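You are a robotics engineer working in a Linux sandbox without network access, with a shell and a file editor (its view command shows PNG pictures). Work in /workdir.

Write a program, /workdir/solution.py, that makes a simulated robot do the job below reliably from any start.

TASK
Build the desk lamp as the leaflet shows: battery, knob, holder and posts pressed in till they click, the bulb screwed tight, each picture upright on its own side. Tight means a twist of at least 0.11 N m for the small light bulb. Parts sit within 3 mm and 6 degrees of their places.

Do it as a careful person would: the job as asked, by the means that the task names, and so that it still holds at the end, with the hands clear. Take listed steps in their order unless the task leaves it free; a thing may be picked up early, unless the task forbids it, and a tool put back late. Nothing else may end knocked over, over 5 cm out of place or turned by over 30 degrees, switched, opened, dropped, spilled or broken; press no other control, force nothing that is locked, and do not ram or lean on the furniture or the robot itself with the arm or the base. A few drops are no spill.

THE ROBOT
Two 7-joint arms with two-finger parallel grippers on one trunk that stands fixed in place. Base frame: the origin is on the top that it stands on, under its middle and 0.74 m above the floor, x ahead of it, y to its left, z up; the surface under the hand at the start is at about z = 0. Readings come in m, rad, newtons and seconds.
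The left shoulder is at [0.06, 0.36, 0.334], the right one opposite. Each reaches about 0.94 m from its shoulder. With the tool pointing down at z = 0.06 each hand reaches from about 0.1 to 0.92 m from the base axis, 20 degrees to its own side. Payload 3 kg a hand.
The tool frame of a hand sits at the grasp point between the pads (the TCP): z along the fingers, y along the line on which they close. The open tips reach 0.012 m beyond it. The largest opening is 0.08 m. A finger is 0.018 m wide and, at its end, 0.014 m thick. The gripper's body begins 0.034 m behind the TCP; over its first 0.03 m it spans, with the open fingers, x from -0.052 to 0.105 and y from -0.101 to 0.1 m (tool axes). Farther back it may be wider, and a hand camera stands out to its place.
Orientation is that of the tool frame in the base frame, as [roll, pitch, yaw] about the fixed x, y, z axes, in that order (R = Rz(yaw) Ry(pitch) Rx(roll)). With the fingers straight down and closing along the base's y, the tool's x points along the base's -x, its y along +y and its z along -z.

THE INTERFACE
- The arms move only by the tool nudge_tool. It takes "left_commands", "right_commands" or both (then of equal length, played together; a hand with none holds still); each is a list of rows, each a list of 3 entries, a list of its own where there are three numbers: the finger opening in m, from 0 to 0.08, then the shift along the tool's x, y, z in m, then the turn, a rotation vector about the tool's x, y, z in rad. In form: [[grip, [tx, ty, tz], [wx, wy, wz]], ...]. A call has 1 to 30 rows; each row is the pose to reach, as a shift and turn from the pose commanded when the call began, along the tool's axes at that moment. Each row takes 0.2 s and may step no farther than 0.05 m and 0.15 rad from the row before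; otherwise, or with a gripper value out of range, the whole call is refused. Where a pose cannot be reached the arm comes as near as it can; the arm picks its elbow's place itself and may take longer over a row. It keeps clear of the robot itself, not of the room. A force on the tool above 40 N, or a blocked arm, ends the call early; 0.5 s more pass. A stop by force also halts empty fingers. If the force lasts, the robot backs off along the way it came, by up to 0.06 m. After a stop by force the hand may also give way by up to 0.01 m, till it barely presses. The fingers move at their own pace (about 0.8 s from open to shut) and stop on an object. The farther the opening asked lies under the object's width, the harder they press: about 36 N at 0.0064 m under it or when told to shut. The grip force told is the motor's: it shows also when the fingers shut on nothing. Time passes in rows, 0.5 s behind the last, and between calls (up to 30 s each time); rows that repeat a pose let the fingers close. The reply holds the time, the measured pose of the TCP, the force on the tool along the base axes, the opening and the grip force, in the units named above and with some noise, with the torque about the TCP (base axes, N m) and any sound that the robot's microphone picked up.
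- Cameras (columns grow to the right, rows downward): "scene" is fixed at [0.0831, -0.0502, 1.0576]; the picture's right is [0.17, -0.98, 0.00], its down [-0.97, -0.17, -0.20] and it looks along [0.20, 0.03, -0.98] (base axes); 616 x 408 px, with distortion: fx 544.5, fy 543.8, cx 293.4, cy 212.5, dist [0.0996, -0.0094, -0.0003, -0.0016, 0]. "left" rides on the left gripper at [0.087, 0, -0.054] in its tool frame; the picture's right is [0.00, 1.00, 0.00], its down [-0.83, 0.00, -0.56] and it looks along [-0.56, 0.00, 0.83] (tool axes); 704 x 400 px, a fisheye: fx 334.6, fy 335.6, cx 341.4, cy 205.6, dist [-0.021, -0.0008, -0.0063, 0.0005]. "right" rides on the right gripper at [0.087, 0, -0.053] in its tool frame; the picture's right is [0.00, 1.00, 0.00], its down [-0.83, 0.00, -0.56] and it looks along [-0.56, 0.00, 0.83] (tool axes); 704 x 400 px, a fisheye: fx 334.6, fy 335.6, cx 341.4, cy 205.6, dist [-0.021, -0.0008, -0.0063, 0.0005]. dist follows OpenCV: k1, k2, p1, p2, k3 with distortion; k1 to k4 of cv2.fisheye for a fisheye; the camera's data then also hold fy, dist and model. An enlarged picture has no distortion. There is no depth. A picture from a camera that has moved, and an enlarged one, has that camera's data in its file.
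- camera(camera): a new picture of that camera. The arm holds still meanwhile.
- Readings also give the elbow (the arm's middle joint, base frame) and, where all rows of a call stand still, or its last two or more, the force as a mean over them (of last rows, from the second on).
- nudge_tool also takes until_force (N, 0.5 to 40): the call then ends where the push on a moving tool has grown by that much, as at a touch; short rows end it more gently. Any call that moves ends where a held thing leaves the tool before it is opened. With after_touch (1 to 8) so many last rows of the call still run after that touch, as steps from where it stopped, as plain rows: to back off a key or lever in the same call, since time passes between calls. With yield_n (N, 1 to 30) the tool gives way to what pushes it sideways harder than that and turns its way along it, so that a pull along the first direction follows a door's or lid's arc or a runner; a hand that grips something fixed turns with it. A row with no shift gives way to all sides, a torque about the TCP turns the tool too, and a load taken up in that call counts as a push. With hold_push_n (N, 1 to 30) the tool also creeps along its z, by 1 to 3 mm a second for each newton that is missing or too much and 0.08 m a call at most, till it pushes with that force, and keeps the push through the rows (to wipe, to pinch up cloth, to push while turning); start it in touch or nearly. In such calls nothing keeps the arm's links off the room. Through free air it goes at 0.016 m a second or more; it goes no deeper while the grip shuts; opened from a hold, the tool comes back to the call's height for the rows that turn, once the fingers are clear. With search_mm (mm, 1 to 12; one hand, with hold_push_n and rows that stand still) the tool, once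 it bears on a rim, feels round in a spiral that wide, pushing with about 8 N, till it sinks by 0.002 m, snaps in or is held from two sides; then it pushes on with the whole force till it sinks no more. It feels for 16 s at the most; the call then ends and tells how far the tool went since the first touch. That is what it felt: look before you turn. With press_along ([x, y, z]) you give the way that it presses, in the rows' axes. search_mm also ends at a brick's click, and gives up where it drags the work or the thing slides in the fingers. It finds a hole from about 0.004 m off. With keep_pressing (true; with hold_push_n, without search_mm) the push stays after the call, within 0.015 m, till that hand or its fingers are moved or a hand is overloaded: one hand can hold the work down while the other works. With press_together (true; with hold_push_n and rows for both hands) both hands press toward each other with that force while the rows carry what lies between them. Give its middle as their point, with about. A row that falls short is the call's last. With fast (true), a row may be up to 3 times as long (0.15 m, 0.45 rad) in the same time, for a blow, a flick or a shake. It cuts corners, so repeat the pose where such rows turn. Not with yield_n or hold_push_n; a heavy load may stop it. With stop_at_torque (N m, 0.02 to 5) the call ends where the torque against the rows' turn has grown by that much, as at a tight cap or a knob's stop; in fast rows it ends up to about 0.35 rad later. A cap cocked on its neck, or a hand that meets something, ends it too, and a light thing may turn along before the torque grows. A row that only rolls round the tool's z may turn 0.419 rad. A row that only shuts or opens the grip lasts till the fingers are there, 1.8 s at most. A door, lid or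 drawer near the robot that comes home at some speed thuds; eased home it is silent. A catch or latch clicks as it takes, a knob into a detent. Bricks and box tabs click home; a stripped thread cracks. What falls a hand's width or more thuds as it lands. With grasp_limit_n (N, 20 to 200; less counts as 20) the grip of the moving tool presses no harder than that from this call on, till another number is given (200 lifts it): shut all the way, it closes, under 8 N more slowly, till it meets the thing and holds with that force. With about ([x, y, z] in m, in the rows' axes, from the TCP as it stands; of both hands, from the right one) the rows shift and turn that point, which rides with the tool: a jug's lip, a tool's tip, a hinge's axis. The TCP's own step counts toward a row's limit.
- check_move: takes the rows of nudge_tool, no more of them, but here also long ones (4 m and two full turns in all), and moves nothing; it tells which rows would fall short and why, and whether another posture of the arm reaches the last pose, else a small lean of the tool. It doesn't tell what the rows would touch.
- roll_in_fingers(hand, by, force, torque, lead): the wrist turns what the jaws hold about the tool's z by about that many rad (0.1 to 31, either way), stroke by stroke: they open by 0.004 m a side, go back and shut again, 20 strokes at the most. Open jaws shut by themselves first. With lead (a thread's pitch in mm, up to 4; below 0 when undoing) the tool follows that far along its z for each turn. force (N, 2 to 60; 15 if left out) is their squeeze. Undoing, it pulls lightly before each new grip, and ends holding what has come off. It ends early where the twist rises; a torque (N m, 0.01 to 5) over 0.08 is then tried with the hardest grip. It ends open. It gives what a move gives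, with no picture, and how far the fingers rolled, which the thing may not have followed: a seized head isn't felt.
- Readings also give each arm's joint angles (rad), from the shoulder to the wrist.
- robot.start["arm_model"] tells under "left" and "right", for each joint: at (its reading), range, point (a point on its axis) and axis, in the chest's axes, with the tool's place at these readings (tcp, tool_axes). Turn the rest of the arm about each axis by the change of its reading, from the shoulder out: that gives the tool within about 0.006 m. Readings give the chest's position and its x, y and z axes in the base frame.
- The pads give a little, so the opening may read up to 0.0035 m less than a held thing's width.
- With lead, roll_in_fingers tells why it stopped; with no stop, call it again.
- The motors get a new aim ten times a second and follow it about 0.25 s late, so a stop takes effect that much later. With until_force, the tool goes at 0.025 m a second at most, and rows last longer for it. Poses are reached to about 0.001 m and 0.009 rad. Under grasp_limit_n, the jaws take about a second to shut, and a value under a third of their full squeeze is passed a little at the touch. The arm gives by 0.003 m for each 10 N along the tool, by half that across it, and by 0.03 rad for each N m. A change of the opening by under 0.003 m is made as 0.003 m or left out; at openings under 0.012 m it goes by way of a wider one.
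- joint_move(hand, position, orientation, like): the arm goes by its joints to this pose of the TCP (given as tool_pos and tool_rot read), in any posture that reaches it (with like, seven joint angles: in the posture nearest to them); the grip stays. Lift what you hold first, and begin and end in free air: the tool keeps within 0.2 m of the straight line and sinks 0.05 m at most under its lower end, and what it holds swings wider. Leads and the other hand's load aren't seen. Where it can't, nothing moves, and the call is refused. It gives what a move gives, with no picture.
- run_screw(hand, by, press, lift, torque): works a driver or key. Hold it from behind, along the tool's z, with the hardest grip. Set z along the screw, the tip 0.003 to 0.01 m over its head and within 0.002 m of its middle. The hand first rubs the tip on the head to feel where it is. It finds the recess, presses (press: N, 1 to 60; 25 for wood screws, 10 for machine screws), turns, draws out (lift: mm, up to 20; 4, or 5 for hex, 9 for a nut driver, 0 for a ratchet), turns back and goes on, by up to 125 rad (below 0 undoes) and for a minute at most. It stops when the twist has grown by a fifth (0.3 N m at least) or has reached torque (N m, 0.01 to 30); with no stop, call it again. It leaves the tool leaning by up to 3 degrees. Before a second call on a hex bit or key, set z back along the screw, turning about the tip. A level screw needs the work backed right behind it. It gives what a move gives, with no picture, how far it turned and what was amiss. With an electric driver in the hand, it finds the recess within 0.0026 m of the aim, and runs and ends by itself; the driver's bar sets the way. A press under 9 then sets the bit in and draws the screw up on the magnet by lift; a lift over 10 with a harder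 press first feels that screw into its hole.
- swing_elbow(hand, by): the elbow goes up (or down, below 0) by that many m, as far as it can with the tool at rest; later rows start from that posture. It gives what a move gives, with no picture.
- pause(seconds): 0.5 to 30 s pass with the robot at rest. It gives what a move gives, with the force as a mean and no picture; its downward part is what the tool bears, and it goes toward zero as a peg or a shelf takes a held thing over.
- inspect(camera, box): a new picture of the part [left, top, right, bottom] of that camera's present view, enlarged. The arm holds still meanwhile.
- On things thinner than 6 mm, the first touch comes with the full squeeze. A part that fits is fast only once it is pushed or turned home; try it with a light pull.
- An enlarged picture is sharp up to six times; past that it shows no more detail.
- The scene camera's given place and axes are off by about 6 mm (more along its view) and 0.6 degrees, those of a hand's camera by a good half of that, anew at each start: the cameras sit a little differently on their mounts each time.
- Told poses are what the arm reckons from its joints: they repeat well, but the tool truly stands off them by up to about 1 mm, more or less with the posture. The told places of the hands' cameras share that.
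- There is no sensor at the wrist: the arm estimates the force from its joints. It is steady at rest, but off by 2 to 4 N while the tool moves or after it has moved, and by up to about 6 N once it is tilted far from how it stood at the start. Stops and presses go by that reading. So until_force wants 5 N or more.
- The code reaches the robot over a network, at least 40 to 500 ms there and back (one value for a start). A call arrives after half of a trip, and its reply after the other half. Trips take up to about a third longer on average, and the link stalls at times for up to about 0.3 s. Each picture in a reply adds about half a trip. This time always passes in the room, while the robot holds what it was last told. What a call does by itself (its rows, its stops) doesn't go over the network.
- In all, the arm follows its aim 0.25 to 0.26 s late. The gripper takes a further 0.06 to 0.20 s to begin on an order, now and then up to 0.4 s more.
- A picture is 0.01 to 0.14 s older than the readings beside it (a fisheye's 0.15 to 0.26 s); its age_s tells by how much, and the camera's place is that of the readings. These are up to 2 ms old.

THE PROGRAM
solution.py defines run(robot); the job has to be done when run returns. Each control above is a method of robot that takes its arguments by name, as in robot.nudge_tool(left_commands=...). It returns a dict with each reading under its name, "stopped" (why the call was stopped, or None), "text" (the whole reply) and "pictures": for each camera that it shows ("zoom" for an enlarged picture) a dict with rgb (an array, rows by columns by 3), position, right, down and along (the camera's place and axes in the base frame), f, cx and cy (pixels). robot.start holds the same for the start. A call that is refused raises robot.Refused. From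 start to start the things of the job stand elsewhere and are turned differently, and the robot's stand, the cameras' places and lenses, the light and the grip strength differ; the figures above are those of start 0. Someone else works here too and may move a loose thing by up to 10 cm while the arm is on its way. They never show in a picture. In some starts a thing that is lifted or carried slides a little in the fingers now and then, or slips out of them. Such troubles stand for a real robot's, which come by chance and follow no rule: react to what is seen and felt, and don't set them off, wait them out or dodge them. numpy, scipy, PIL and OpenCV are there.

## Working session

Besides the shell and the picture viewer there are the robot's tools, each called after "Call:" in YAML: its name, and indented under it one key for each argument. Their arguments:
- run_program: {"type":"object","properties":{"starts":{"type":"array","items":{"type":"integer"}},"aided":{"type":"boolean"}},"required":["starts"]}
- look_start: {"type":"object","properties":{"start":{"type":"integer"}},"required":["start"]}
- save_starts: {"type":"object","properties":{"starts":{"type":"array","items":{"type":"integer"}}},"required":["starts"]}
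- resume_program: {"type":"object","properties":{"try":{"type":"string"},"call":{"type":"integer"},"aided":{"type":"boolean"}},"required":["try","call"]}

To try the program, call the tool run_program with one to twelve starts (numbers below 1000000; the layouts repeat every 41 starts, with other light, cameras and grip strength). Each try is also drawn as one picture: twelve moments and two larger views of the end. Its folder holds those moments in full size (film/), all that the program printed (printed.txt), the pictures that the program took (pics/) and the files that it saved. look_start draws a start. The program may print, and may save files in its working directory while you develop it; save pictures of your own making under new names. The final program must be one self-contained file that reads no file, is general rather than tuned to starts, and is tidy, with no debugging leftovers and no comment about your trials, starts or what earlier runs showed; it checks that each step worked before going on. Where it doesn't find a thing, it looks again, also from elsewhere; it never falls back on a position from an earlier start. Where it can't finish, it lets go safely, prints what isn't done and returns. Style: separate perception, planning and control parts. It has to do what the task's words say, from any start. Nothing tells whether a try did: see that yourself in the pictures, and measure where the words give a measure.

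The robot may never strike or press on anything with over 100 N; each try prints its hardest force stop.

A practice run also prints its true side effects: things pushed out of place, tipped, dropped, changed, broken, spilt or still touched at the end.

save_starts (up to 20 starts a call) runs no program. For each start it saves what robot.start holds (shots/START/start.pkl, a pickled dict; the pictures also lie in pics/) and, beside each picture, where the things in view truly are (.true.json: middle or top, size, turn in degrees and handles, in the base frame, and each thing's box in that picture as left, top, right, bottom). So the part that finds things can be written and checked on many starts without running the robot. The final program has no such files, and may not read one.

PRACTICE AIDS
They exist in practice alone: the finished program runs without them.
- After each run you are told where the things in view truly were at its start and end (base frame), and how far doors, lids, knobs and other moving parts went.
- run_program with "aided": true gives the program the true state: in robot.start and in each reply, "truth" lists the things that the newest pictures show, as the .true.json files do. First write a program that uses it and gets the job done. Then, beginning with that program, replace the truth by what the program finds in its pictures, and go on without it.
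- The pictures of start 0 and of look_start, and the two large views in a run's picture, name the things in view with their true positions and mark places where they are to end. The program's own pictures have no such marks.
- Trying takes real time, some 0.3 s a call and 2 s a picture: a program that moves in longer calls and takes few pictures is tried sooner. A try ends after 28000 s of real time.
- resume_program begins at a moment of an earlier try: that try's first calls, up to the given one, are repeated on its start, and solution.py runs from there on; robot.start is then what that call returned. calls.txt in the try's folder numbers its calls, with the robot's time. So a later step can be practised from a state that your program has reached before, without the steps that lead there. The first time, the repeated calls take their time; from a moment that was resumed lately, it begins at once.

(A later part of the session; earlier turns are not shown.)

View /workdir/runs/014_start1/film.png

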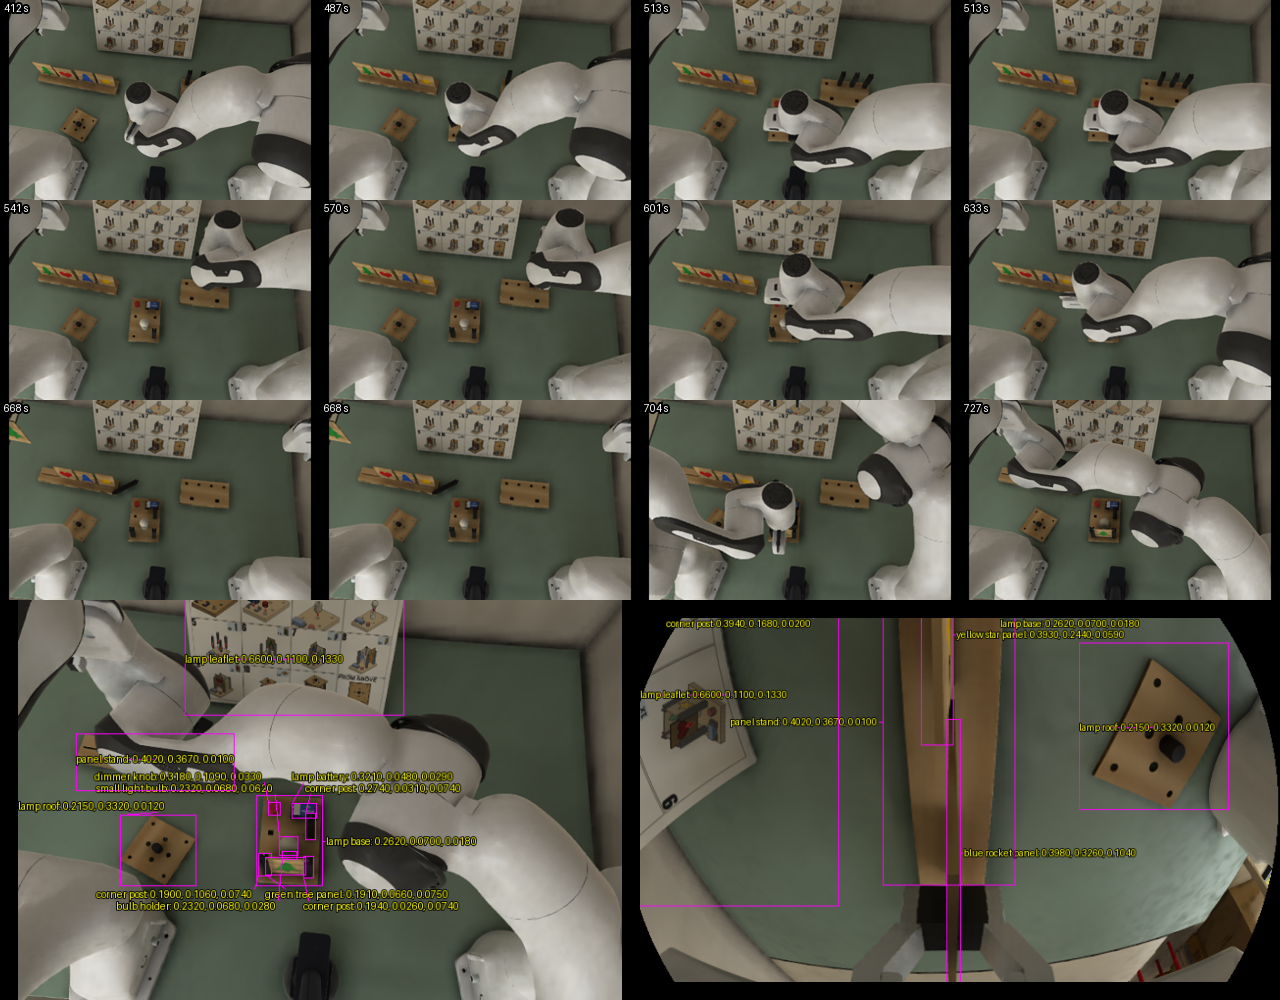

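```bash
cd /workdir/dev; wc -l *.py *.sh; cat p0_geo.py p1_shapes.py p2_kit.py
```

```text
    37 body.py
    98 dv.py
    45 dw.py
    39 exlib.py
    44 kin.py
    26 leaf.py
    10 mont.py
    76 p0_geo.py
   101 p1_shapes.py
    87 p2_kit.py
   247 p3_vision.py
   126 p4_find.py
   306 p5_plan.py
   226 p6_moves.py
   191 p7_control.py
   149 p8_scout.py
   144 p9_build.py
    13 t1.py
    49 t_plan.py
    48 x_collect.py
    75 x_debug.py
     1 x_flag.py
     3 build.sh
     4 log.sh
    17 resume.sh
  2162 total
import math
from dataclasses import dataclass, field
from functools import cached_property

import cv2
import numpy as np
from scipy.optimize import least_squares, linear_sum_assignment
from scipy.spatial import ConvexHull
from scipy.spatial.transform import Rotation

MM = 1e-3
HANDS = ("left", "right")
OTHER = {"left": "right", "right": "left"}


# ======================================================================================
# Geometry: poses are 4 x 4 matrices, lengths are metres, angles are radians
# ======================================================================================

def shift(x=0.0, y=0.0, z=0.0):
    pose = np.eye(4)
    pose[:3, 3] = x, y, z
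    return pose


def turn(x=0.0, y=0.0, z=0.0):
    """The pose of a rotation vector."""
    pose = np.eye(4)
    pose[:3, :3] = cv2.Rodrigues(np.array([x, y, z], float))[0]
    return pose


def flat_pose(x, y, yaw, z=0.0):
    return shift(x, y, z) @ turn(z=yaw)


def step_pose(step):
    """The pose of a six-vector: a shift, then a rotation vector."""
    return shift(*step[:3]) @ turn(*step[3:])


def step_of(pose):
    return np.r_[pose[:3, 3], Rotation.from_matrix(pose[:3, :3]).as_rotvec()]


def inv(pose):
    out = np.eye(4)
    out[:3, :3] = pose[:3, :3].T
    out[:3, 3] = -pose[:3, :3].T @ pose[:3, 3]
    return out


def apply(pose, points):
    return np.asarray(points, float) @ pose[:3, :3].T + pose[:3, 3]


def unit(v):
    return v / np.maximum(np.linalg.norm(v, axis=-1, keepdims=True), 1e-12)


def gap(a, b):
    """Distance and angle between two poses."""
    step = step_of(inv(a) @ b)
    return float(np.linalg.norm(step[:3])), float(np.linalg.norm(step[3:]))


def yaw_of(pose):
    return math.atan2(pose[1, 0], pose[0, 0])


def lean_of(pose):
    """Angle between a pose's z axis and the vertical."""
    return math.acos(np.clip(pose[2, 2], -1, 1))


FINGERS_DOWN = turn(y=math.pi)


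# ======================================================================================
# Shapes: what things look like and how much room they take (drawn in mm)
# ======================================================================================

WOOD, DARK, WHITE, RED, BLUE, YELLOW, GREEN, TABLE, ANY = range(9)


def box(x, y, z):
    """Corners of a box; each argument is a range, or a width about zero."""
    spans = [(-a / 2, a / 2) if np.isscalar(a) else a for a in (x, y, z)]
    return np.array([(a, b, c) for a in spans[0] for b in spans[1] for c in spans[2]], float)


def ring(radius, z, x=0.0, y=0.0, sides=36):
    angle = np.arange(sides) * 2 * math.pi / sides
    return np.c_[x + radius * np.cos(angle), y + radius * np.sin(angle), np.full(sides, z)]


def square(width, z, x=0.0, y=0.0):
    return np.array([(-1, -1, 0), (1, -1, 0), (1, 1, 0), (-1, 1, 0)]) * width / 2 + (x, y, z)


def lathe(*profile, x=0.0, y=0.0):
    """Points of a round body from (radius, height) pairs."""
    return np.vstack([ring(radius, z, x, y) for radius, z in profile])


class Solid:
    """A convex piece of one colour. One that isn't `traced` only hides what lies behind it."""

    def __init__(self, points, colour=ANY, traced=True):
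        self.points, self.colour, self.traced = np.asarray(points, float) * MM, colour, traced
        hull = ConvexHull(self.points)
        self.planes = np.unique(hull.equations.round(7), axis=0)
        normals = hull.equations[:, :3]
        self.edges = [(*self.points[np.delete(hull.simplices[i], k)], normals[i], normals[j])
                      for i, near in enumerate(hull.neighbors) for k, j in enumerate(near)
                      if traced and j > i and normals[i] @ normals[j] < 1 - 1e-6]


class Mark:
    """A hole or a print on a face of a solid, given by its rim."""

    def __init__(self, rim, colour=DARK, traced=True):
        self.points, self.colour, self.traced = np.asarray(rim, float) * MM, colour, traced
        self.normal = unit(np.cross(self.points[1] - self.points[0], self.points[2] - self.points[1]) * 1e6)
        self.edges = [(a, b, self.normal, -self.normal)
                      for a, b in zip(self.points, np.roll(self.points, -1, 0)) if traced]


class Shape:
    """Solids and marks, with their edges tabled. `bulk` lists the boxes that others must keep out of."""

    def __init__(self, *pieces, bulk=None):
        self.pieces = pieces
        self.solids = [p for p in pieces if isinstance(p, Solid)]
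        self.points = np.vstack([p.points for p in self.solids])
        self.main_colour, self.colours = pieces[0].colour, {p.colour for p in pieces} - {ANY}
        self.low, self.high = self.points.min(0), self.points.max(0)
        self.middle = (self.low + self.high) / 2
        self.radius = float(np.linalg.norm(self.points - self.middle, axis=1).max())
        self.corners = box(*zip(self.low, self.high))
        self.bulk = [np.array(b) * MM for b in bulk] if bulk else [self.corners]
        self.planes = np.vstack([p.planes for p in self.solids])
        self.first_plane = np.cumsum([0] + [len(p.planes) for p in self.solids[:-1]])
        self.edges = np.array([e for p in pieces for e in p.edges]).reshape(-1, 4, 3)
        self.inside = np.array([p.points.mean(0) for p in pieces for _ in p.edges]).reshape(-1, 3)
        self.colour = np.array([p.colour for p in pieces for _ in p.edges], int)
        self.sharp = np.einsum("ij,ij->i", self.edges[:, 2], self.edges[:, 3]) < 0.5

    def hides(self, eye, points):
        """Which of the points can't be seen from the eye (all in the shape's frame)."""
        start = self.planes[:, :3] @ eye + self.planes[:, 3] + 0.08 * MM
        rate = (points - eye) @ self.planes[:, :3].T
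        crossing = -start / np.where(np.abs(rate) < 1e-12, 1e-12, rate)
        enter = np.maximum.reduceat(np.where(rate < 0, crossing, 0), self.first_plane, axis=1)
        leave = np.minimum.reduceat(np.where(rate < 0, 1, crossing), self.first_plane, axis=1)
        return (enter < np.minimum(leave, 1)).any(1)


@dataclass
class Thing:
    shape: Shape
    pose: np.ndarray

    @property
    def middle(self):
        return apply(self.pose, self.shape.middle)

    @property
    def corners(self):
        return apply(self.pose, self.shape.corners)


def joined(first, *others):
    """The things as one rigid thing, in the first one's frame."""
    pieces = [type(piece)(apply(inv(first.pose) @ thing.pose, piece.points) / MM, piece.colour, piece.traced)
              for thing in others for piece in thing.shape.pieces]
    return Thing(Shape(*first.shape.pieces, *pieces), first.pose) if others else first


# ======================================================================================
# The kit. The base's frame has x toward the knob's side and y toward the back.
# ======================================================================================

DECK = 20.0
LAMP_AXIS_Y = 30.0
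POST_HOLES = [(x, LAMP_AXIS_Y + y) for y in (40, -40) for x in (-40, 40)]
CLIP_X, SHAFT_X, CONTROLS_Y = -25.0, 36.0, -58.0
STAND_PLACES = [(x, 35.0, 18.0) for x in (-78, -26, 26, 78)]
RACK_PLACES = [(x, 0.0, 4.0) for x in (-123, -41, 41, 123)]
QUADRANTS = [(s, t) for s in (-1, 1) for t in (-1, 1)]


def clip_walls():
    ends = [box((s * 25, s * 27.5), 32.8, (DECK, 29)) for s in (-1, 1)]
    sides = [box((s * 12, s * 25), (t * 13.9, t * 16.4), (DECK, 29)) for s, t in QUADRANTS]
    return [wall + (CLIP_X, CONTROLS_Y, 0) for wall in ends + sides]


def post_pieces(at=(0, 0, 0)):
    prongs = [np.vstack([box((2 * s, 8 * s), (2 * t, 8 * t), (0, 106)), box((3 * s, 8 * s), (3 * t, 8 * t), (106, 110))])
              for s, t in QUADRANTS]
    return [*[Solid(prong + at, DARK) for prong in prongs], Solid(box(8, 8, (0, 110)) + at, DARK, traced=False),
            Solid(lathe((3, 110), (3, 117.8), (1.8, 119)) + at, DARK)]


def peg(width):
    return np.vstack([square(width, 0), square(width, -9.6), square(width - 2.8, -11)])


def panel_shape(colour):
    print_rim = ring(17, 0)[:, [0, 2, 1]] + (0, -1.5, 55)
    return Shape(Solid(box(71, 3, (0, 109)), WOOD),
                 Mark(print_rim, colour, traced=False), Mark(print_rim * (-1, -1, 1), colour, traced=False))


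BASE = Shape(
    Solid(box(120, 180, (2.3, DECK)), WOOD),
    *[Mark(square(10.8, DECK, x, y)) for x, y in POST_HOLES], Mark(square(14.8, DECK, 0, LAMP_AXIS_Y)),
    *[Solid(wall, DARK) for wall in clip_walls()],
    Solid(lathe((8, DECK), (8, 24), x=SHAFT_X, y=CONTROLS_Y)),
    Solid(lathe((3, 24), (3, 34), (2, 35), x=SHAFT_X, y=CONTROLS_Y)),
    bulk=[box(120, 180, (0, DECK)), *clip_walls(), box(7, 7, (DECK, 35)) + (SHAFT_X, CONTROLS_Y, 0)])
BATTERY = Shape(
    Solid(np.vstack([box((-24.25, 20.75), 25.5, (0.5, 16.5)), box((-23.75, 20.25), 26.5, (0.5, 16.5)),
                     box((-23.75, 20.25), 25.5, (0, 17))]), BLUE),
    Mark(square(1, 0) * (12, 25.4, 0) + (14.2, 0, 17), WHITE),
    Solid(box((20.75, 24.25), 20, (5, 12)), traced=False))
KNOB = Shape(Solid(lathe((11.8, 0), (11.8, 15), (10.5, 16.5)), RED))
HOLDER = Shape(Solid(lathe((14, 0), (14, 26)), WHITE), Solid(peg(14), WHITE), Mark(ring(7.3, 26), ANY))
BULB = Shape(
    Solid(lathe(*[(17.5 * math.cos(a), 43.5 + 17.5 * math.sin(a)) for a in np.linspace(-0.35, 1.5, 13)], (9.4, 24)), WHITE),
    Solid(lathe((8.4, 17.4), (12.4, 34)), WHITE), Solid(lathe((3.7, 0), (6.7, 3), (6.7, 18))),
    bulk=[box(35, 35, (28, 61)), box(22, 22, (17, 28)), box(14, 14, (0, 17))])
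POST = Shape(*post_pieces(), Solid(peg(10), DARK))
PANELS = {"tree": panel_shape(GREEN), "rocket": panel_shape(BLUE), "star": panel_shape(YELLOW), "heart": panel_shape(RED)}
ROOF = Shape(
    Solid(box(108, 108, (0, 6)), WOOD),
    *[Mark(ring(3.8, 6, 40 * s, 40 * t), ANY) for s, t in QUADRANTS],
    *[Mark(ring(5, 6, 12 * (s + t), 12 * (s - t)), ANY) for s, t in QUADRANTS],
    Solid(lathe((9, 6), (9, 23), (8, 24)), DARK), bulk=[box(108, 108, (0, 6)), box(18, 18, (6, 24))])

STAND = Shape(Solid(box(200, 110, (0, 18)), WOOD), *[Mark(square(16, 18, x, -30)) for x in (-52, 52)])
FULL_STAND = Shape(*STAND.pieces, *[Solid(box(16, 16, (0, 110)) + at, DARK) for at in STAND_PLACES])
RACK = Shape(Solid(box(332, 60, (0, 20)), WOOD))
FULL_RACK = Shape(*RACK.pieces, *[Solid(box(71, 3, (16, 109)) + at, traced=False) for at in RACK_PLACES])
LEAFLET = Shape(Solid(box(420, (0, 300), (-3, 0)), WHITE), bulk=[box(420, (-6, 300), (-170, 0))])
LEAFLET_FOOT = Shape(Solid(box(420, (0, 70), (-3, 0)), WHITE))
FINGER = Shape(Solid([(x, y, z) for x in (-10, 10)
                      for y, z in ((0, 12.5), (15, 12.5), (0, -10), (30, -30), (32, -50), (8, -50))]))
PALM = Shape(Solid(box(48, 208, (-150, -34))), Solid(box((-52, 115), 48, (-95, -40))))


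def stances(shape, turns, *tilts, period=2 * math.pi):
    """The ways in which a shape may rest on the table: each tilt, turned in steps about the vertical."""
    rests = [shift(z=-apply(tilt, shape.points)[:, 2].min()) @ tilt for tilt in tilts or [np.eye(4)]]
    return [turn(z=period * k / turns) @ rest for rest in rests for k in range(turns)]


ON_SIDE, ON_HEAD = turn(y=math.pi / 2), turn(x=math.pi)
STANCES = {
    BASE: stances(BASE, 60), FULL_STAND: stances(FULL_STAND, 60), FULL_RACK: stances(FULL_RACK, 45, period=math.pi),
    LEAFLET_FOOT: [turn(z=a - math.pi / 2) @ shift(z=0.006) @ turn(x=math.pi / 3) for a in np.linspace(-0.4, 0.4, 21)],
    BATTERY: stances(BATTERY, 24), KNOB: stances(KNOB, 1), HOLDER: stances(HOLDER, 24, ON_SIDE),
    BULB: stances(BULB, 24, turn(y=1.31)), ROOF: stances(ROOF, 15, period=math.pi / 2)}
```

```bash
cd /workdir/dev; cat p3_vision.py p4_find.py
```

```text
# ======================================================================================
# Perception: pictures, their colours, and fitting shapes to them
# ======================================================================================

# Mean and spread of log(red / green), log(blue / green) and log brightness, each less the table's.
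TINTS = [(TABLE, (0.0, -0.01, -0.05), (0.035, 0.06, 0.4)), (TABLE, (0.05, -0.08, -0.4), (0.04, 0.06, 0.3)),
         (WHITE, (0.14, 0.07, 0.25), (0.045, 0.08, 0.4)), (WOOD, (0.33, -0.25, -0.05), (0.07, 0.09, 0.4)),
         (DARK, (0.14, 0.08, -1.0), (0.08, 0.15, 0.25)), (DARK, (0.3, -0.15, -1.6), (0.2, 0.3, 0.4)),
         (RED, (1.1, 0.0, -0.6), (0.3, 0.12, 0.5)), (BLUE, (-0.3, 0.6, -0.5), (0.2, 0.17, 0.5)),
         (GREEN, (-0.6, -0.68, -0.3), (0.2, 0.15, 0.5)), (YELLOW, (0.35, -1.3, -0.4), (0.12, 0.4, 0.6))]


class View:
    """An enlarged (distortion-free) picture with the pose of its camera: x right, y down, z ahead.

    `balance` is the table's tint in this camera; `hands` are the robot's own parts that may be in the way."""

    def __init__(self, picture, pose, balance=None, hands=()):
        self.rgb, self.pose, self.hands = picture["rgb"], pose, list(hands)
        self.f, self.centre = picture["f"], np.array([picture["cx"], picture["cy"]])
        self.size = np.array(self.rgb.shape[1::-1])
        self._blurred = {}
        self.balance = self._table_tint() if balance is None else balance

    def blurred(self, sigma):
        if sigma not in self._blurred:
            self._blurred[sigma] = cv2.GaussianBlur(self.rgb.astype(np.float32), (0, 0), sigma)
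        return self._blurred[sigma]

    def _tints(self):
        red, green, blue = np.log(self.blurred(1.5) + 4).transpose(2, 0, 1)
        return np.stack([red - green, blue - green, (red + green + blue) / 3])

    def _table_tint(self):
        tints = self._tints()[:, ::4, ::4].reshape(3, -1)
        return np.median(tints[:, tints[0] < np.percentile(tints[0], 55)], axis=1)

    @cached_property
    def colours(self):
        tints = self._tints()
        cost = [sum(((t - float(zero + m)) / s) ** 2 + 2 * math.log(s) for t, zero, m, s in zip(tints, self.balance, mean, spread))
                for _, mean, spread in TINTS]
        return np.array([colour for colour, _, _ in TINTS], np.uint8)[np.argmin(cost, axis=0)]

    def colours_at(self, pixels):
        x, y = np.moveaxis(np.clip(pixels.round().astype(int), 0, self.size - 1), -1, 0)
        return self.colours[y, x]

    def pixels(self, points):
        """Where points given in the camera's frame appear."""
        return self.f * points[..., :2] / np.maximum(points[..., 2:], 1e-3) + self.centre

    def shows(self, pixels, border=3):
        return ((pixels > border) & (pixels < self.size - 1 - border)).all(-1)

    def hidden(self, points, things):
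        """Which of the points (room frame) lie behind one of the things or the hands."""
        eye, out = self.pose[:3, 3], np.zeros(len(points), bool)
        rays = unit(points - eye)
        for thing in [*things, *self.hands]:
            ahead = thing.middle - eye
            near = ~out & (ahead @ ahead - np.maximum(rays @ ahead, 0) ** 2 < thing.shape.radius ** 2)
            if near.any():
                back = inv(thing.pose)
                out[near] = thing.shape.hides(apply(back, eye), apply(back, points[near]))
        return out

    def flattened(self, centre, count, pitch, things=()):
        """The colours on a level grid of 2 * count + 1 points a side, rows along y; ANY where it can't be seen."""
        steps = np.arange(-count, count + 1) * pitch
        points = centre + np.stack([*np.meshgrid(steps, steps), np.zeros((len(steps),) * 2)], -1).reshape(-1, 3)
        pixels = self.pixels(apply(inv(self.pose), points))
        seen = self.shows(pixels)
        seen[seen] = ~self.hidden(points[seen], things)
        return np.where(seen, self.colours_at(pixels), ANY).reshape(len(steps), -1)


@dataclass
class Outline:
    """Samples of a shape's visible edges: in the shape's frame, in the picture, and what lies inside them."""
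    points: np.ndarray
    pixels: np.ndarray
    normals: np.ndarray
    edge: np.ndarray
    colour: np.ndarray
    rim: np.ndarray


def outline(view, shape, pose, blockers=(), count=400):
    """The outline of a shape whose pose is given in the camera's frame."""
    eye = inv(pose)[:3, 3]
    a, b = shape.edges[:, 0], shape.edges[:, 1]
    front = np.einsum("ij,ikj->ik", eye - a, shape.edges[:, 2:]) > 0
    rim = front[:, 0] != front[:, 1]
    edges = np.flatnonzero(rim | (front[:, 0] & shape.sharp))
    ends = view.pixels(apply(pose, shape.edges[edges, :2]))
    length = np.minimum(np.linalg.norm(ends[:, 1] - ends[:, 0], axis=1), 3000)
    total = np.cumsum(length)
    at = np.arange(1, total[-1], min(max(total[-1] / count, 2.5), 12))
    which = np.searchsorted(total, at)
    edge = edges[which]
    points = b[edge] + ((total[which] - at) / length[which])[:, None] * (a[edge] - b[edge])
    seen = apply(pose, points)
    pixels = view.pixels(seen)
    keep = view.shows(pixels) & (seen[:, 2] > 0.02)
    keep[keep] = ~shape.hides(eye, points[keep]) & ~view.hidden(apply(view.pose, seen[keep]), blockers)
    edge, points, pixels = edge[keep], points[keep], pixels[keep]
    along = unit(view.pixels(apply(pose, points + 1e-4 * unit(b[edge] - a[edge]))) - pixels)
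    normals = along[:, ::-1] * (1, -1)
    inward = view.pixels(apply(pose, points + 1e-4 * unit(shape.inside[edge] - points))) - pixels
    normals *= np.where((inward * normals).sum(1) > 0, -1, 1)[:, None]
    return Outline(points, pixels, normals, edge, shape.colour[edge], rim[edge])


def find_edges(view, line, reach):
    """For each sample of an outline: how far outward the picture's edge lies (px), and how clear it is."""
    step = max(1.0, reach / 8)
    steps = np.arange(-math.ceil(reach / step) - 3, math.ceil(reach / step) + 4) * step
    image = view.blurred(0.7 if step < 2 else 1.5 if step < 4 else 3.0)
    places = line.pixels[:, None] + steps[:, None] * line.normals[:, None]
    sideways = 2 * step * line.normals[:, None, ::-1] * (1, -1)
    profile = sum(cv2.remap(image, (places + k * sideways).astype(np.float32), None, cv2.INTER_LINEAR,
                            borderMode=cv2.BORDER_REPLICATE) for k in (-1, 0, 1)) / 3
    change = (profile[:, 2:] - profile[:, :-2]) / (profile.mean((1, 2), keepdims=True) + 12)
    tone = change.mean(2, keepdims=True)
    slope = np.sqrt(tone[..., 0] ** 2 + 4 * ((change - tone) ** 2).mean(2))
    before, here, after = slope[:, 1:-3], slope[:, 2:-2], slope[:, 3:-1]
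    own = (view.colours_at(places) == line.colour[:, None]) | (line.colour == ANY)[:, None]
    suits = np.where(own[:, :-6], 1, 0.4) * np.where(own[:, 6:] & line.rim[:, None], 0.6, 1)
    clear = suits * here ** 2 / (here ** 2 + 0.05 ** 2) * ((here >= before) & (here > after))
    merit = clear * np.sqrt(here) * np.exp(-0.7 * (steps[3:-3] / reach) ** 2)
    best, rows = merit.argmax(1), np.arange(len(merit))
    before, here, after = before[rows, best], here[rows, best], after[rows, best]
    fine = np.clip(0.5 * (after - before) / np.maximum(2 * here - before - after, 1e-6), -0.5, 0.5)
    return steps[3:-3][best] + fine * step, clear[rows, best]


@dataclass
class Sighting:
    """A shape in a view. `place` gives its pose in the camera's frame for the unknowns of a fit."""
    view: View
    shape: Shape
    place: object
    blockers: list = field(default_factory=list)

    def edges(self, x, reach):
        """The outline, the picture's edges within `reach` (m) of it, and that reach in px."""
        pose = self.place(x)
        line = outline(self.view, self.shape, pose, self.blockers)
        if len(line.points) < 8:
            return None
        window = float(np.clip(reach * self.view.f / apply(pose, line.points)[:, 2].mean(), 2.0, 60.0))
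        return (line, *find_edges(self.view, line, window), window)

    def match(self, x):
        """How well the picture bears the shape out, from 0 to 1."""
        found = self.edges(x, 1.0 * MM)
        if found is None:
            return 0.0
        line, offset, clear, window = found
        weight = np.where(line.rim, 1, 0.2)
        return float(weight @ (clear / (1 + (offset / (0.5 * window)) ** 4)) / (weight.sum() + 5))


def adjust(sightings, spread, reaches):
    """Finds the unknowns (zero, give or take `spread`) that lay the sighted shapes on the pictures' edges.

    `reaches` are the distances (m) within which edges are looked for, round by round."""
    spread = np.asarray(spread, float)
    x = np.zeros(len(spread))
    for reach in reaches:
        found = [(s, *edges) for s in sightings if (edges := s.edges(x, reach))]
        for _ in range(3):
            gram, pull = np.diag(spread ** -2), -x / spread ** 2
            for s, line, offset, clear, window in found:
                def miss(at):
                    moved = s.view.pixels(apply(s.place(at), line.points)) - line.pixels
                    return offset - (moved * line.normals).sum(1)
                now = miss(x)
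                jac = np.stack([(now - miss(x + d)) * 1e5 for d in 1e-5 * np.eye(len(x))], 1)
                weight = clear * np.where(line.rim, 1, 0.4) / (1 + (now / (0.35 * window)) ** 2) ** 2 / window ** 2
                gram += jac.T @ (jac * weight[:, None])
                pull += jac.T @ (now * weight)
            x = x + np.linalg.solve(gram, pull)
    return x


def narrowing(reach):
    """Reaches for `adjust`, from the given one down to a fine one."""
    return np.geomspace(reach, 0.45 * MM, 3 + int(math.log(max(reach / MM, 1)) / 0.5))


def refine(views, thing, frame, spread, reach, blockers=()):
    """Fits a thing that may be off by `spread`: along and about the frame's axes, then about its own z.

    Returns its pose and how well it matches."""
    local = inv(frame) @ thing.pose

    def pose(x):
        return frame @ step_pose(x[:6]) @ local @ turn(z=x[6])

    sightings = [Sighting(view, thing.shape, lambda x, back=inv(view.pose): back @ pose(x), blockers) for view in views]
    x = adjust(sightings, np.maximum(spread, 1e-6), narrowing(reach))
    return pose(x), max(s.match(x) for s in sightings)


def silhouette(view, thing, centre, count, pitch):
    """The thing's colours as they would show on the grid of `View.flattened`; TABLE beside it."""
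    eye, out = view.pose[:3, 3], np.full((2 * count + 1,) * 2, TABLE, np.uint8)
    for piece in thing.shape.pieces:
        rays = apply(thing.pose, piece.points) - eye
        if isinstance(piece, Mark) and rays[0] @ thing.pose[:3, :3] @ piece.normal > 0:
            continue
        level = eye[:2] + rays[:, :2] * (centre[2] - eye[2]) / np.minimum(rays[:, 2:], -0.02)
        corners = (16 * ((level - centre[:2]) / pitch + count)).round().astype(np.int32)
        cv2.fillConvexPoly(out, cv2.convexHull(corners), piece.colour, cv2.LINE_8, 4)
    return out


def search(view, shape, stances, around, radius, blockers=()):
    """Slides the shape, in each stance (a pose at the origin), over the picture near a place.

    Returns (score, pose) for each stance, best first; a score of 1 means that all colours agree."""
    pitch = max(shape.radius / 40, radius / 70, 0.6 * MM)
    count, slide = int(1.45 * shape.radius / pitch) + 4, int(radius / pitch)
    maps, found = {}, []
    for stance in stances:
        middle = apply(stance, shape.middle)
        centre = np.array([*around[:2], round(min(middle[2], 0.02), 2)])
        if centre[2] not in maps:
            flat = view.flattened(centre, count + slide, pitch, blockers)
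            maps[centre[2]] = {c: np.where(flat == ANY, 0.4, flat == c).astype(np.float32) for c in shape.colours}
        pose = shift(*(centre - middle)[:2]) @ stance
        drawn = silhouette(view, Thing(shape, pose), centre, count, pitch)
        body = (drawn != TABLE).astype(np.uint8)
        halo = cv2.dilate(body, np.ones((9, 9), np.uint8)) - body
        areas = {c: max(int((drawn == c).sum()), 1) for c in maps[centre[2]]}
        score = 0
        for colour, area in areas.items():
            weights = (drawn == colour) * area ** -0.3 / sum(a ** 0.7 for a in areas.values())
            weights = weights - (colour == shape.main_colour) * 0.8 * halo / max(halo.sum(), 1)
            score = score + cv2.matchTemplate(maps[centre[2]][colour], weights.astype(np.float32), cv2.TM_CCORR)
        _, best, _, at = cv2.minMaxLoc(score)
        found.append((best, shift(*(np.array(at) - slide) * pitch) @ pose))
    return sorted(found, key=lambda f: -f[0])


# ======================================================================================
# Perception: finding things
# ======================================================================================

RESTING = (0.01, 0.01, 0.7 * MM, 0.008, 0.008, 0.2, 0.0)
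TABLE_MIDDLE, TABLE_STEPS, TABLE_PITCH = np.array([0.3, 0.0, 0.012]), 140, 0.005


@dataclass
class Find:
    score: float
    thing: Thing


def settle(view, thing, spread, reach, blockers=()):
    """Fits a resting thing to a view; the holder may have rolled, so its peg is tried at several angles."""
    frame = shift(*thing.middle)
    pose, match = refine([view], thing, frame, spread, reach, blockers)
    if thing.shape is HOLDER:
        spun = [pose @ turn(z=angle) for angle in np.radians(np.arange(-40, 50, 8))]
        pose = max(spun, key=lambda p: Sighting(view, HOLDER, lambda x: inv(view.pose) @ p, blockers).match(None))
        pose, match = refine([view], Thing(HOLDER, pose), frame, (*spread[:6], 0.1), 1.5 * MM, blockers)
    return pose, match


def spot(view, shape, around, radius, blockers=()):
    """The likeliest pose of a shape that rests within `radius` of a place."""
    best = Find(0.0, None)
    for score, pose in search(view, shape, STANCES[shape], around, radius, blockers)[:3]:
        if score > max(0.3, best.score):
            pose, match = settle(view, Thing(shape, pose), RESTING, 0.002 + 0.05 * shape.radius, blockers)
            best = max(best, Find(score * (0.5 + 0.5 * match), Thing(shape, pose)), key=lambda find: find.score)
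    return best


def patches(view, shape, blockers):
    """Places on the table that show about as much of the shape's colour as it would."""
    flat = view.flattened(TABLE_MIDDLE, TABLE_STEPS, TABLE_PITCH, blockers)
    mask = (flat == shape.main_colour).astype(np.float32)
    size = int(min(1.2 * shape.radius, 0.09) / TABLE_PITCH) + 1
    share = cv2.blur(mask, (size, size)) - cv2.blur(mask, (3 * size, 3 * size))
    for _ in range(10):
        _, most, _, at = cv2.minMaxLoc(share)
        if most < 0.12:
            return
        cv2.circle(share, at, int(shape.radius / TABLE_PITCH) + 1, 0, -1)
        place = TABLE_MIDDLE[:2] + (np.array(at) - TABLE_STEPS) * TABLE_PITCH
        if 0 < place[0] < 0.78 and abs(place[1]) < 0.66:
            yield place


def find_things(views, shapes, known):
    """Looks for the named shapes all over the table; `known` things are ruled out. Returns those found."""
    finds = []
    for name, shape in shapes.items():
        blockers = [t for t in known if t.shape.main_colour == shape.main_colour or t.corners[:, 2].max() > 0.05]
        finds += [(name, spot(view, shape, place, 0.01 + min(shape.radius, 0.12), blockers))
                  for view in views for place in patches(view, shape, blockers)]
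    found = {}
    for name, find in sorted(finds, key=lambda pair: -pair[1].score):
        if find.score > 0.5 and name not in found and not any(overlap(find.thing, other) for other in found.values()):
            found[name] = find.thing
    return found


def overlap(a, b):
    def covers(thing, point):
        return (np.abs(apply(inv(thing.pose), point) - thing.shape.middle) < thing.shape.high - thing.shape.middle + 0.004).all()
    return covers(a, b.middle) or covers(b, a.middle)


def find_leaflet(views):
    finds = [spot(view, LEAFLET_FOOT, (0.56, 0.06), 0.2) for view in views]
    best = max(finds, key=lambda find: find.score)
    if best.score < 0.15:
        return None
    return Thing(LEAFLET, refine(views, Thing(LEAFLET, best.thing.pose), shift(*best.thing.middle), RESTING, 0.008)[0])


def right_edge(views):
    """The y at which the table ends on the right, or None if no view shows it."""
    for view in views:
        flat = view.flattened(TABLE_MIDDLE * (1, 1, 0), TABLE_STEPS, TABLE_PITCH)[:, TABLE_STEPS - 25:TABLE_STEPS + 25]
        first = int(np.argmax((flat == TABLE).mean(1) > 0.5))
        if first > 3 and (flat[first - 3] != ANY).mean() > 0.5:
            return TABLE_MIDDLE[1] + (first - TABLE_STEPS) * TABLE_PITCH
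    return None


def panels_in(rack, views):
    """Which panel stands in which slot, going by their prints' colours; None if the views don't tell."""
    poses = [rack.pose @ shift(*np.array(place) * MM) for place in RACK_PLACES]
    face = np.stack(np.meshgrid(np.linspace(-25, 25, 11), 0, np.linspace(28, 85, 11)), -1).reshape(-1, 3) * MM
    votes = np.zeros((len(poses), len(PANELS)))
    for view in views:
        for k, pose in enumerate(poses):
            pixels = view.pixels(apply(inv(view.pose) @ pose, face))
            facing = abs(unit(apply(inv(pose), view.pose[:3, 3]))[1])
            seen = view.colours_at(pixels)[view.shows(pixels)]
            votes[k] += [facing * (seen == shape.pieces[1].colour).sum() for shape in PANELS.values()]
    slots, names = linear_sum_assignment(votes, maximize=True)
    if np.sort(votes[slots, names])[1] < 3:
        return None
    return {name: Thing(PANELS[name], poses[slot]) for slot, name in zip(slots, np.array(list(PANELS))[names])}


def calibrate(views, base):
    """From views of the base by one hand: the correction to its camera's mount, and the base's pose."""
    fits = [(view, *refine([view], base, base.pose, (0.01, 0.01, 0.01, 0.03, 0.03, 0.03, 0), 0.01)) for view in views]
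    seen = [(view.pose, inv(view.pose) @ pose) for view, pose, match in fits if match > 0.5]
    if len(seen) < 3:
        return None
    level = flat_pose(*base.pose[:2, 3], yaw_of(base.pose))
    noise = np.array([0.2, 0.2, 0.3, 1.5, 1.5, 0.7]) * MM
    doubt = np.array([3, 3, 5, 7, 7, 7, 20, 20, 0.4, 1.5, 1.5, 100]) * MM

    def misses(x):
        back, mount = inv(level @ step_pose(x[6:])), step_pose(x[:6])
        return np.concatenate([step_of(back @ camera @ mount @ pose) / noise for camera, pose in seen] + [x / doubt])

    fit = least_squares(misses, np.zeros(12), x_scale=MM, loss="soft_l1", f_scale=2.0)
    if np.sqrt(np.mean(fit.fun ** 2)) > 2.5:
        return None
    return step_pose(fit.x[:6]), level @ step_pose(fit.x[6:])
```

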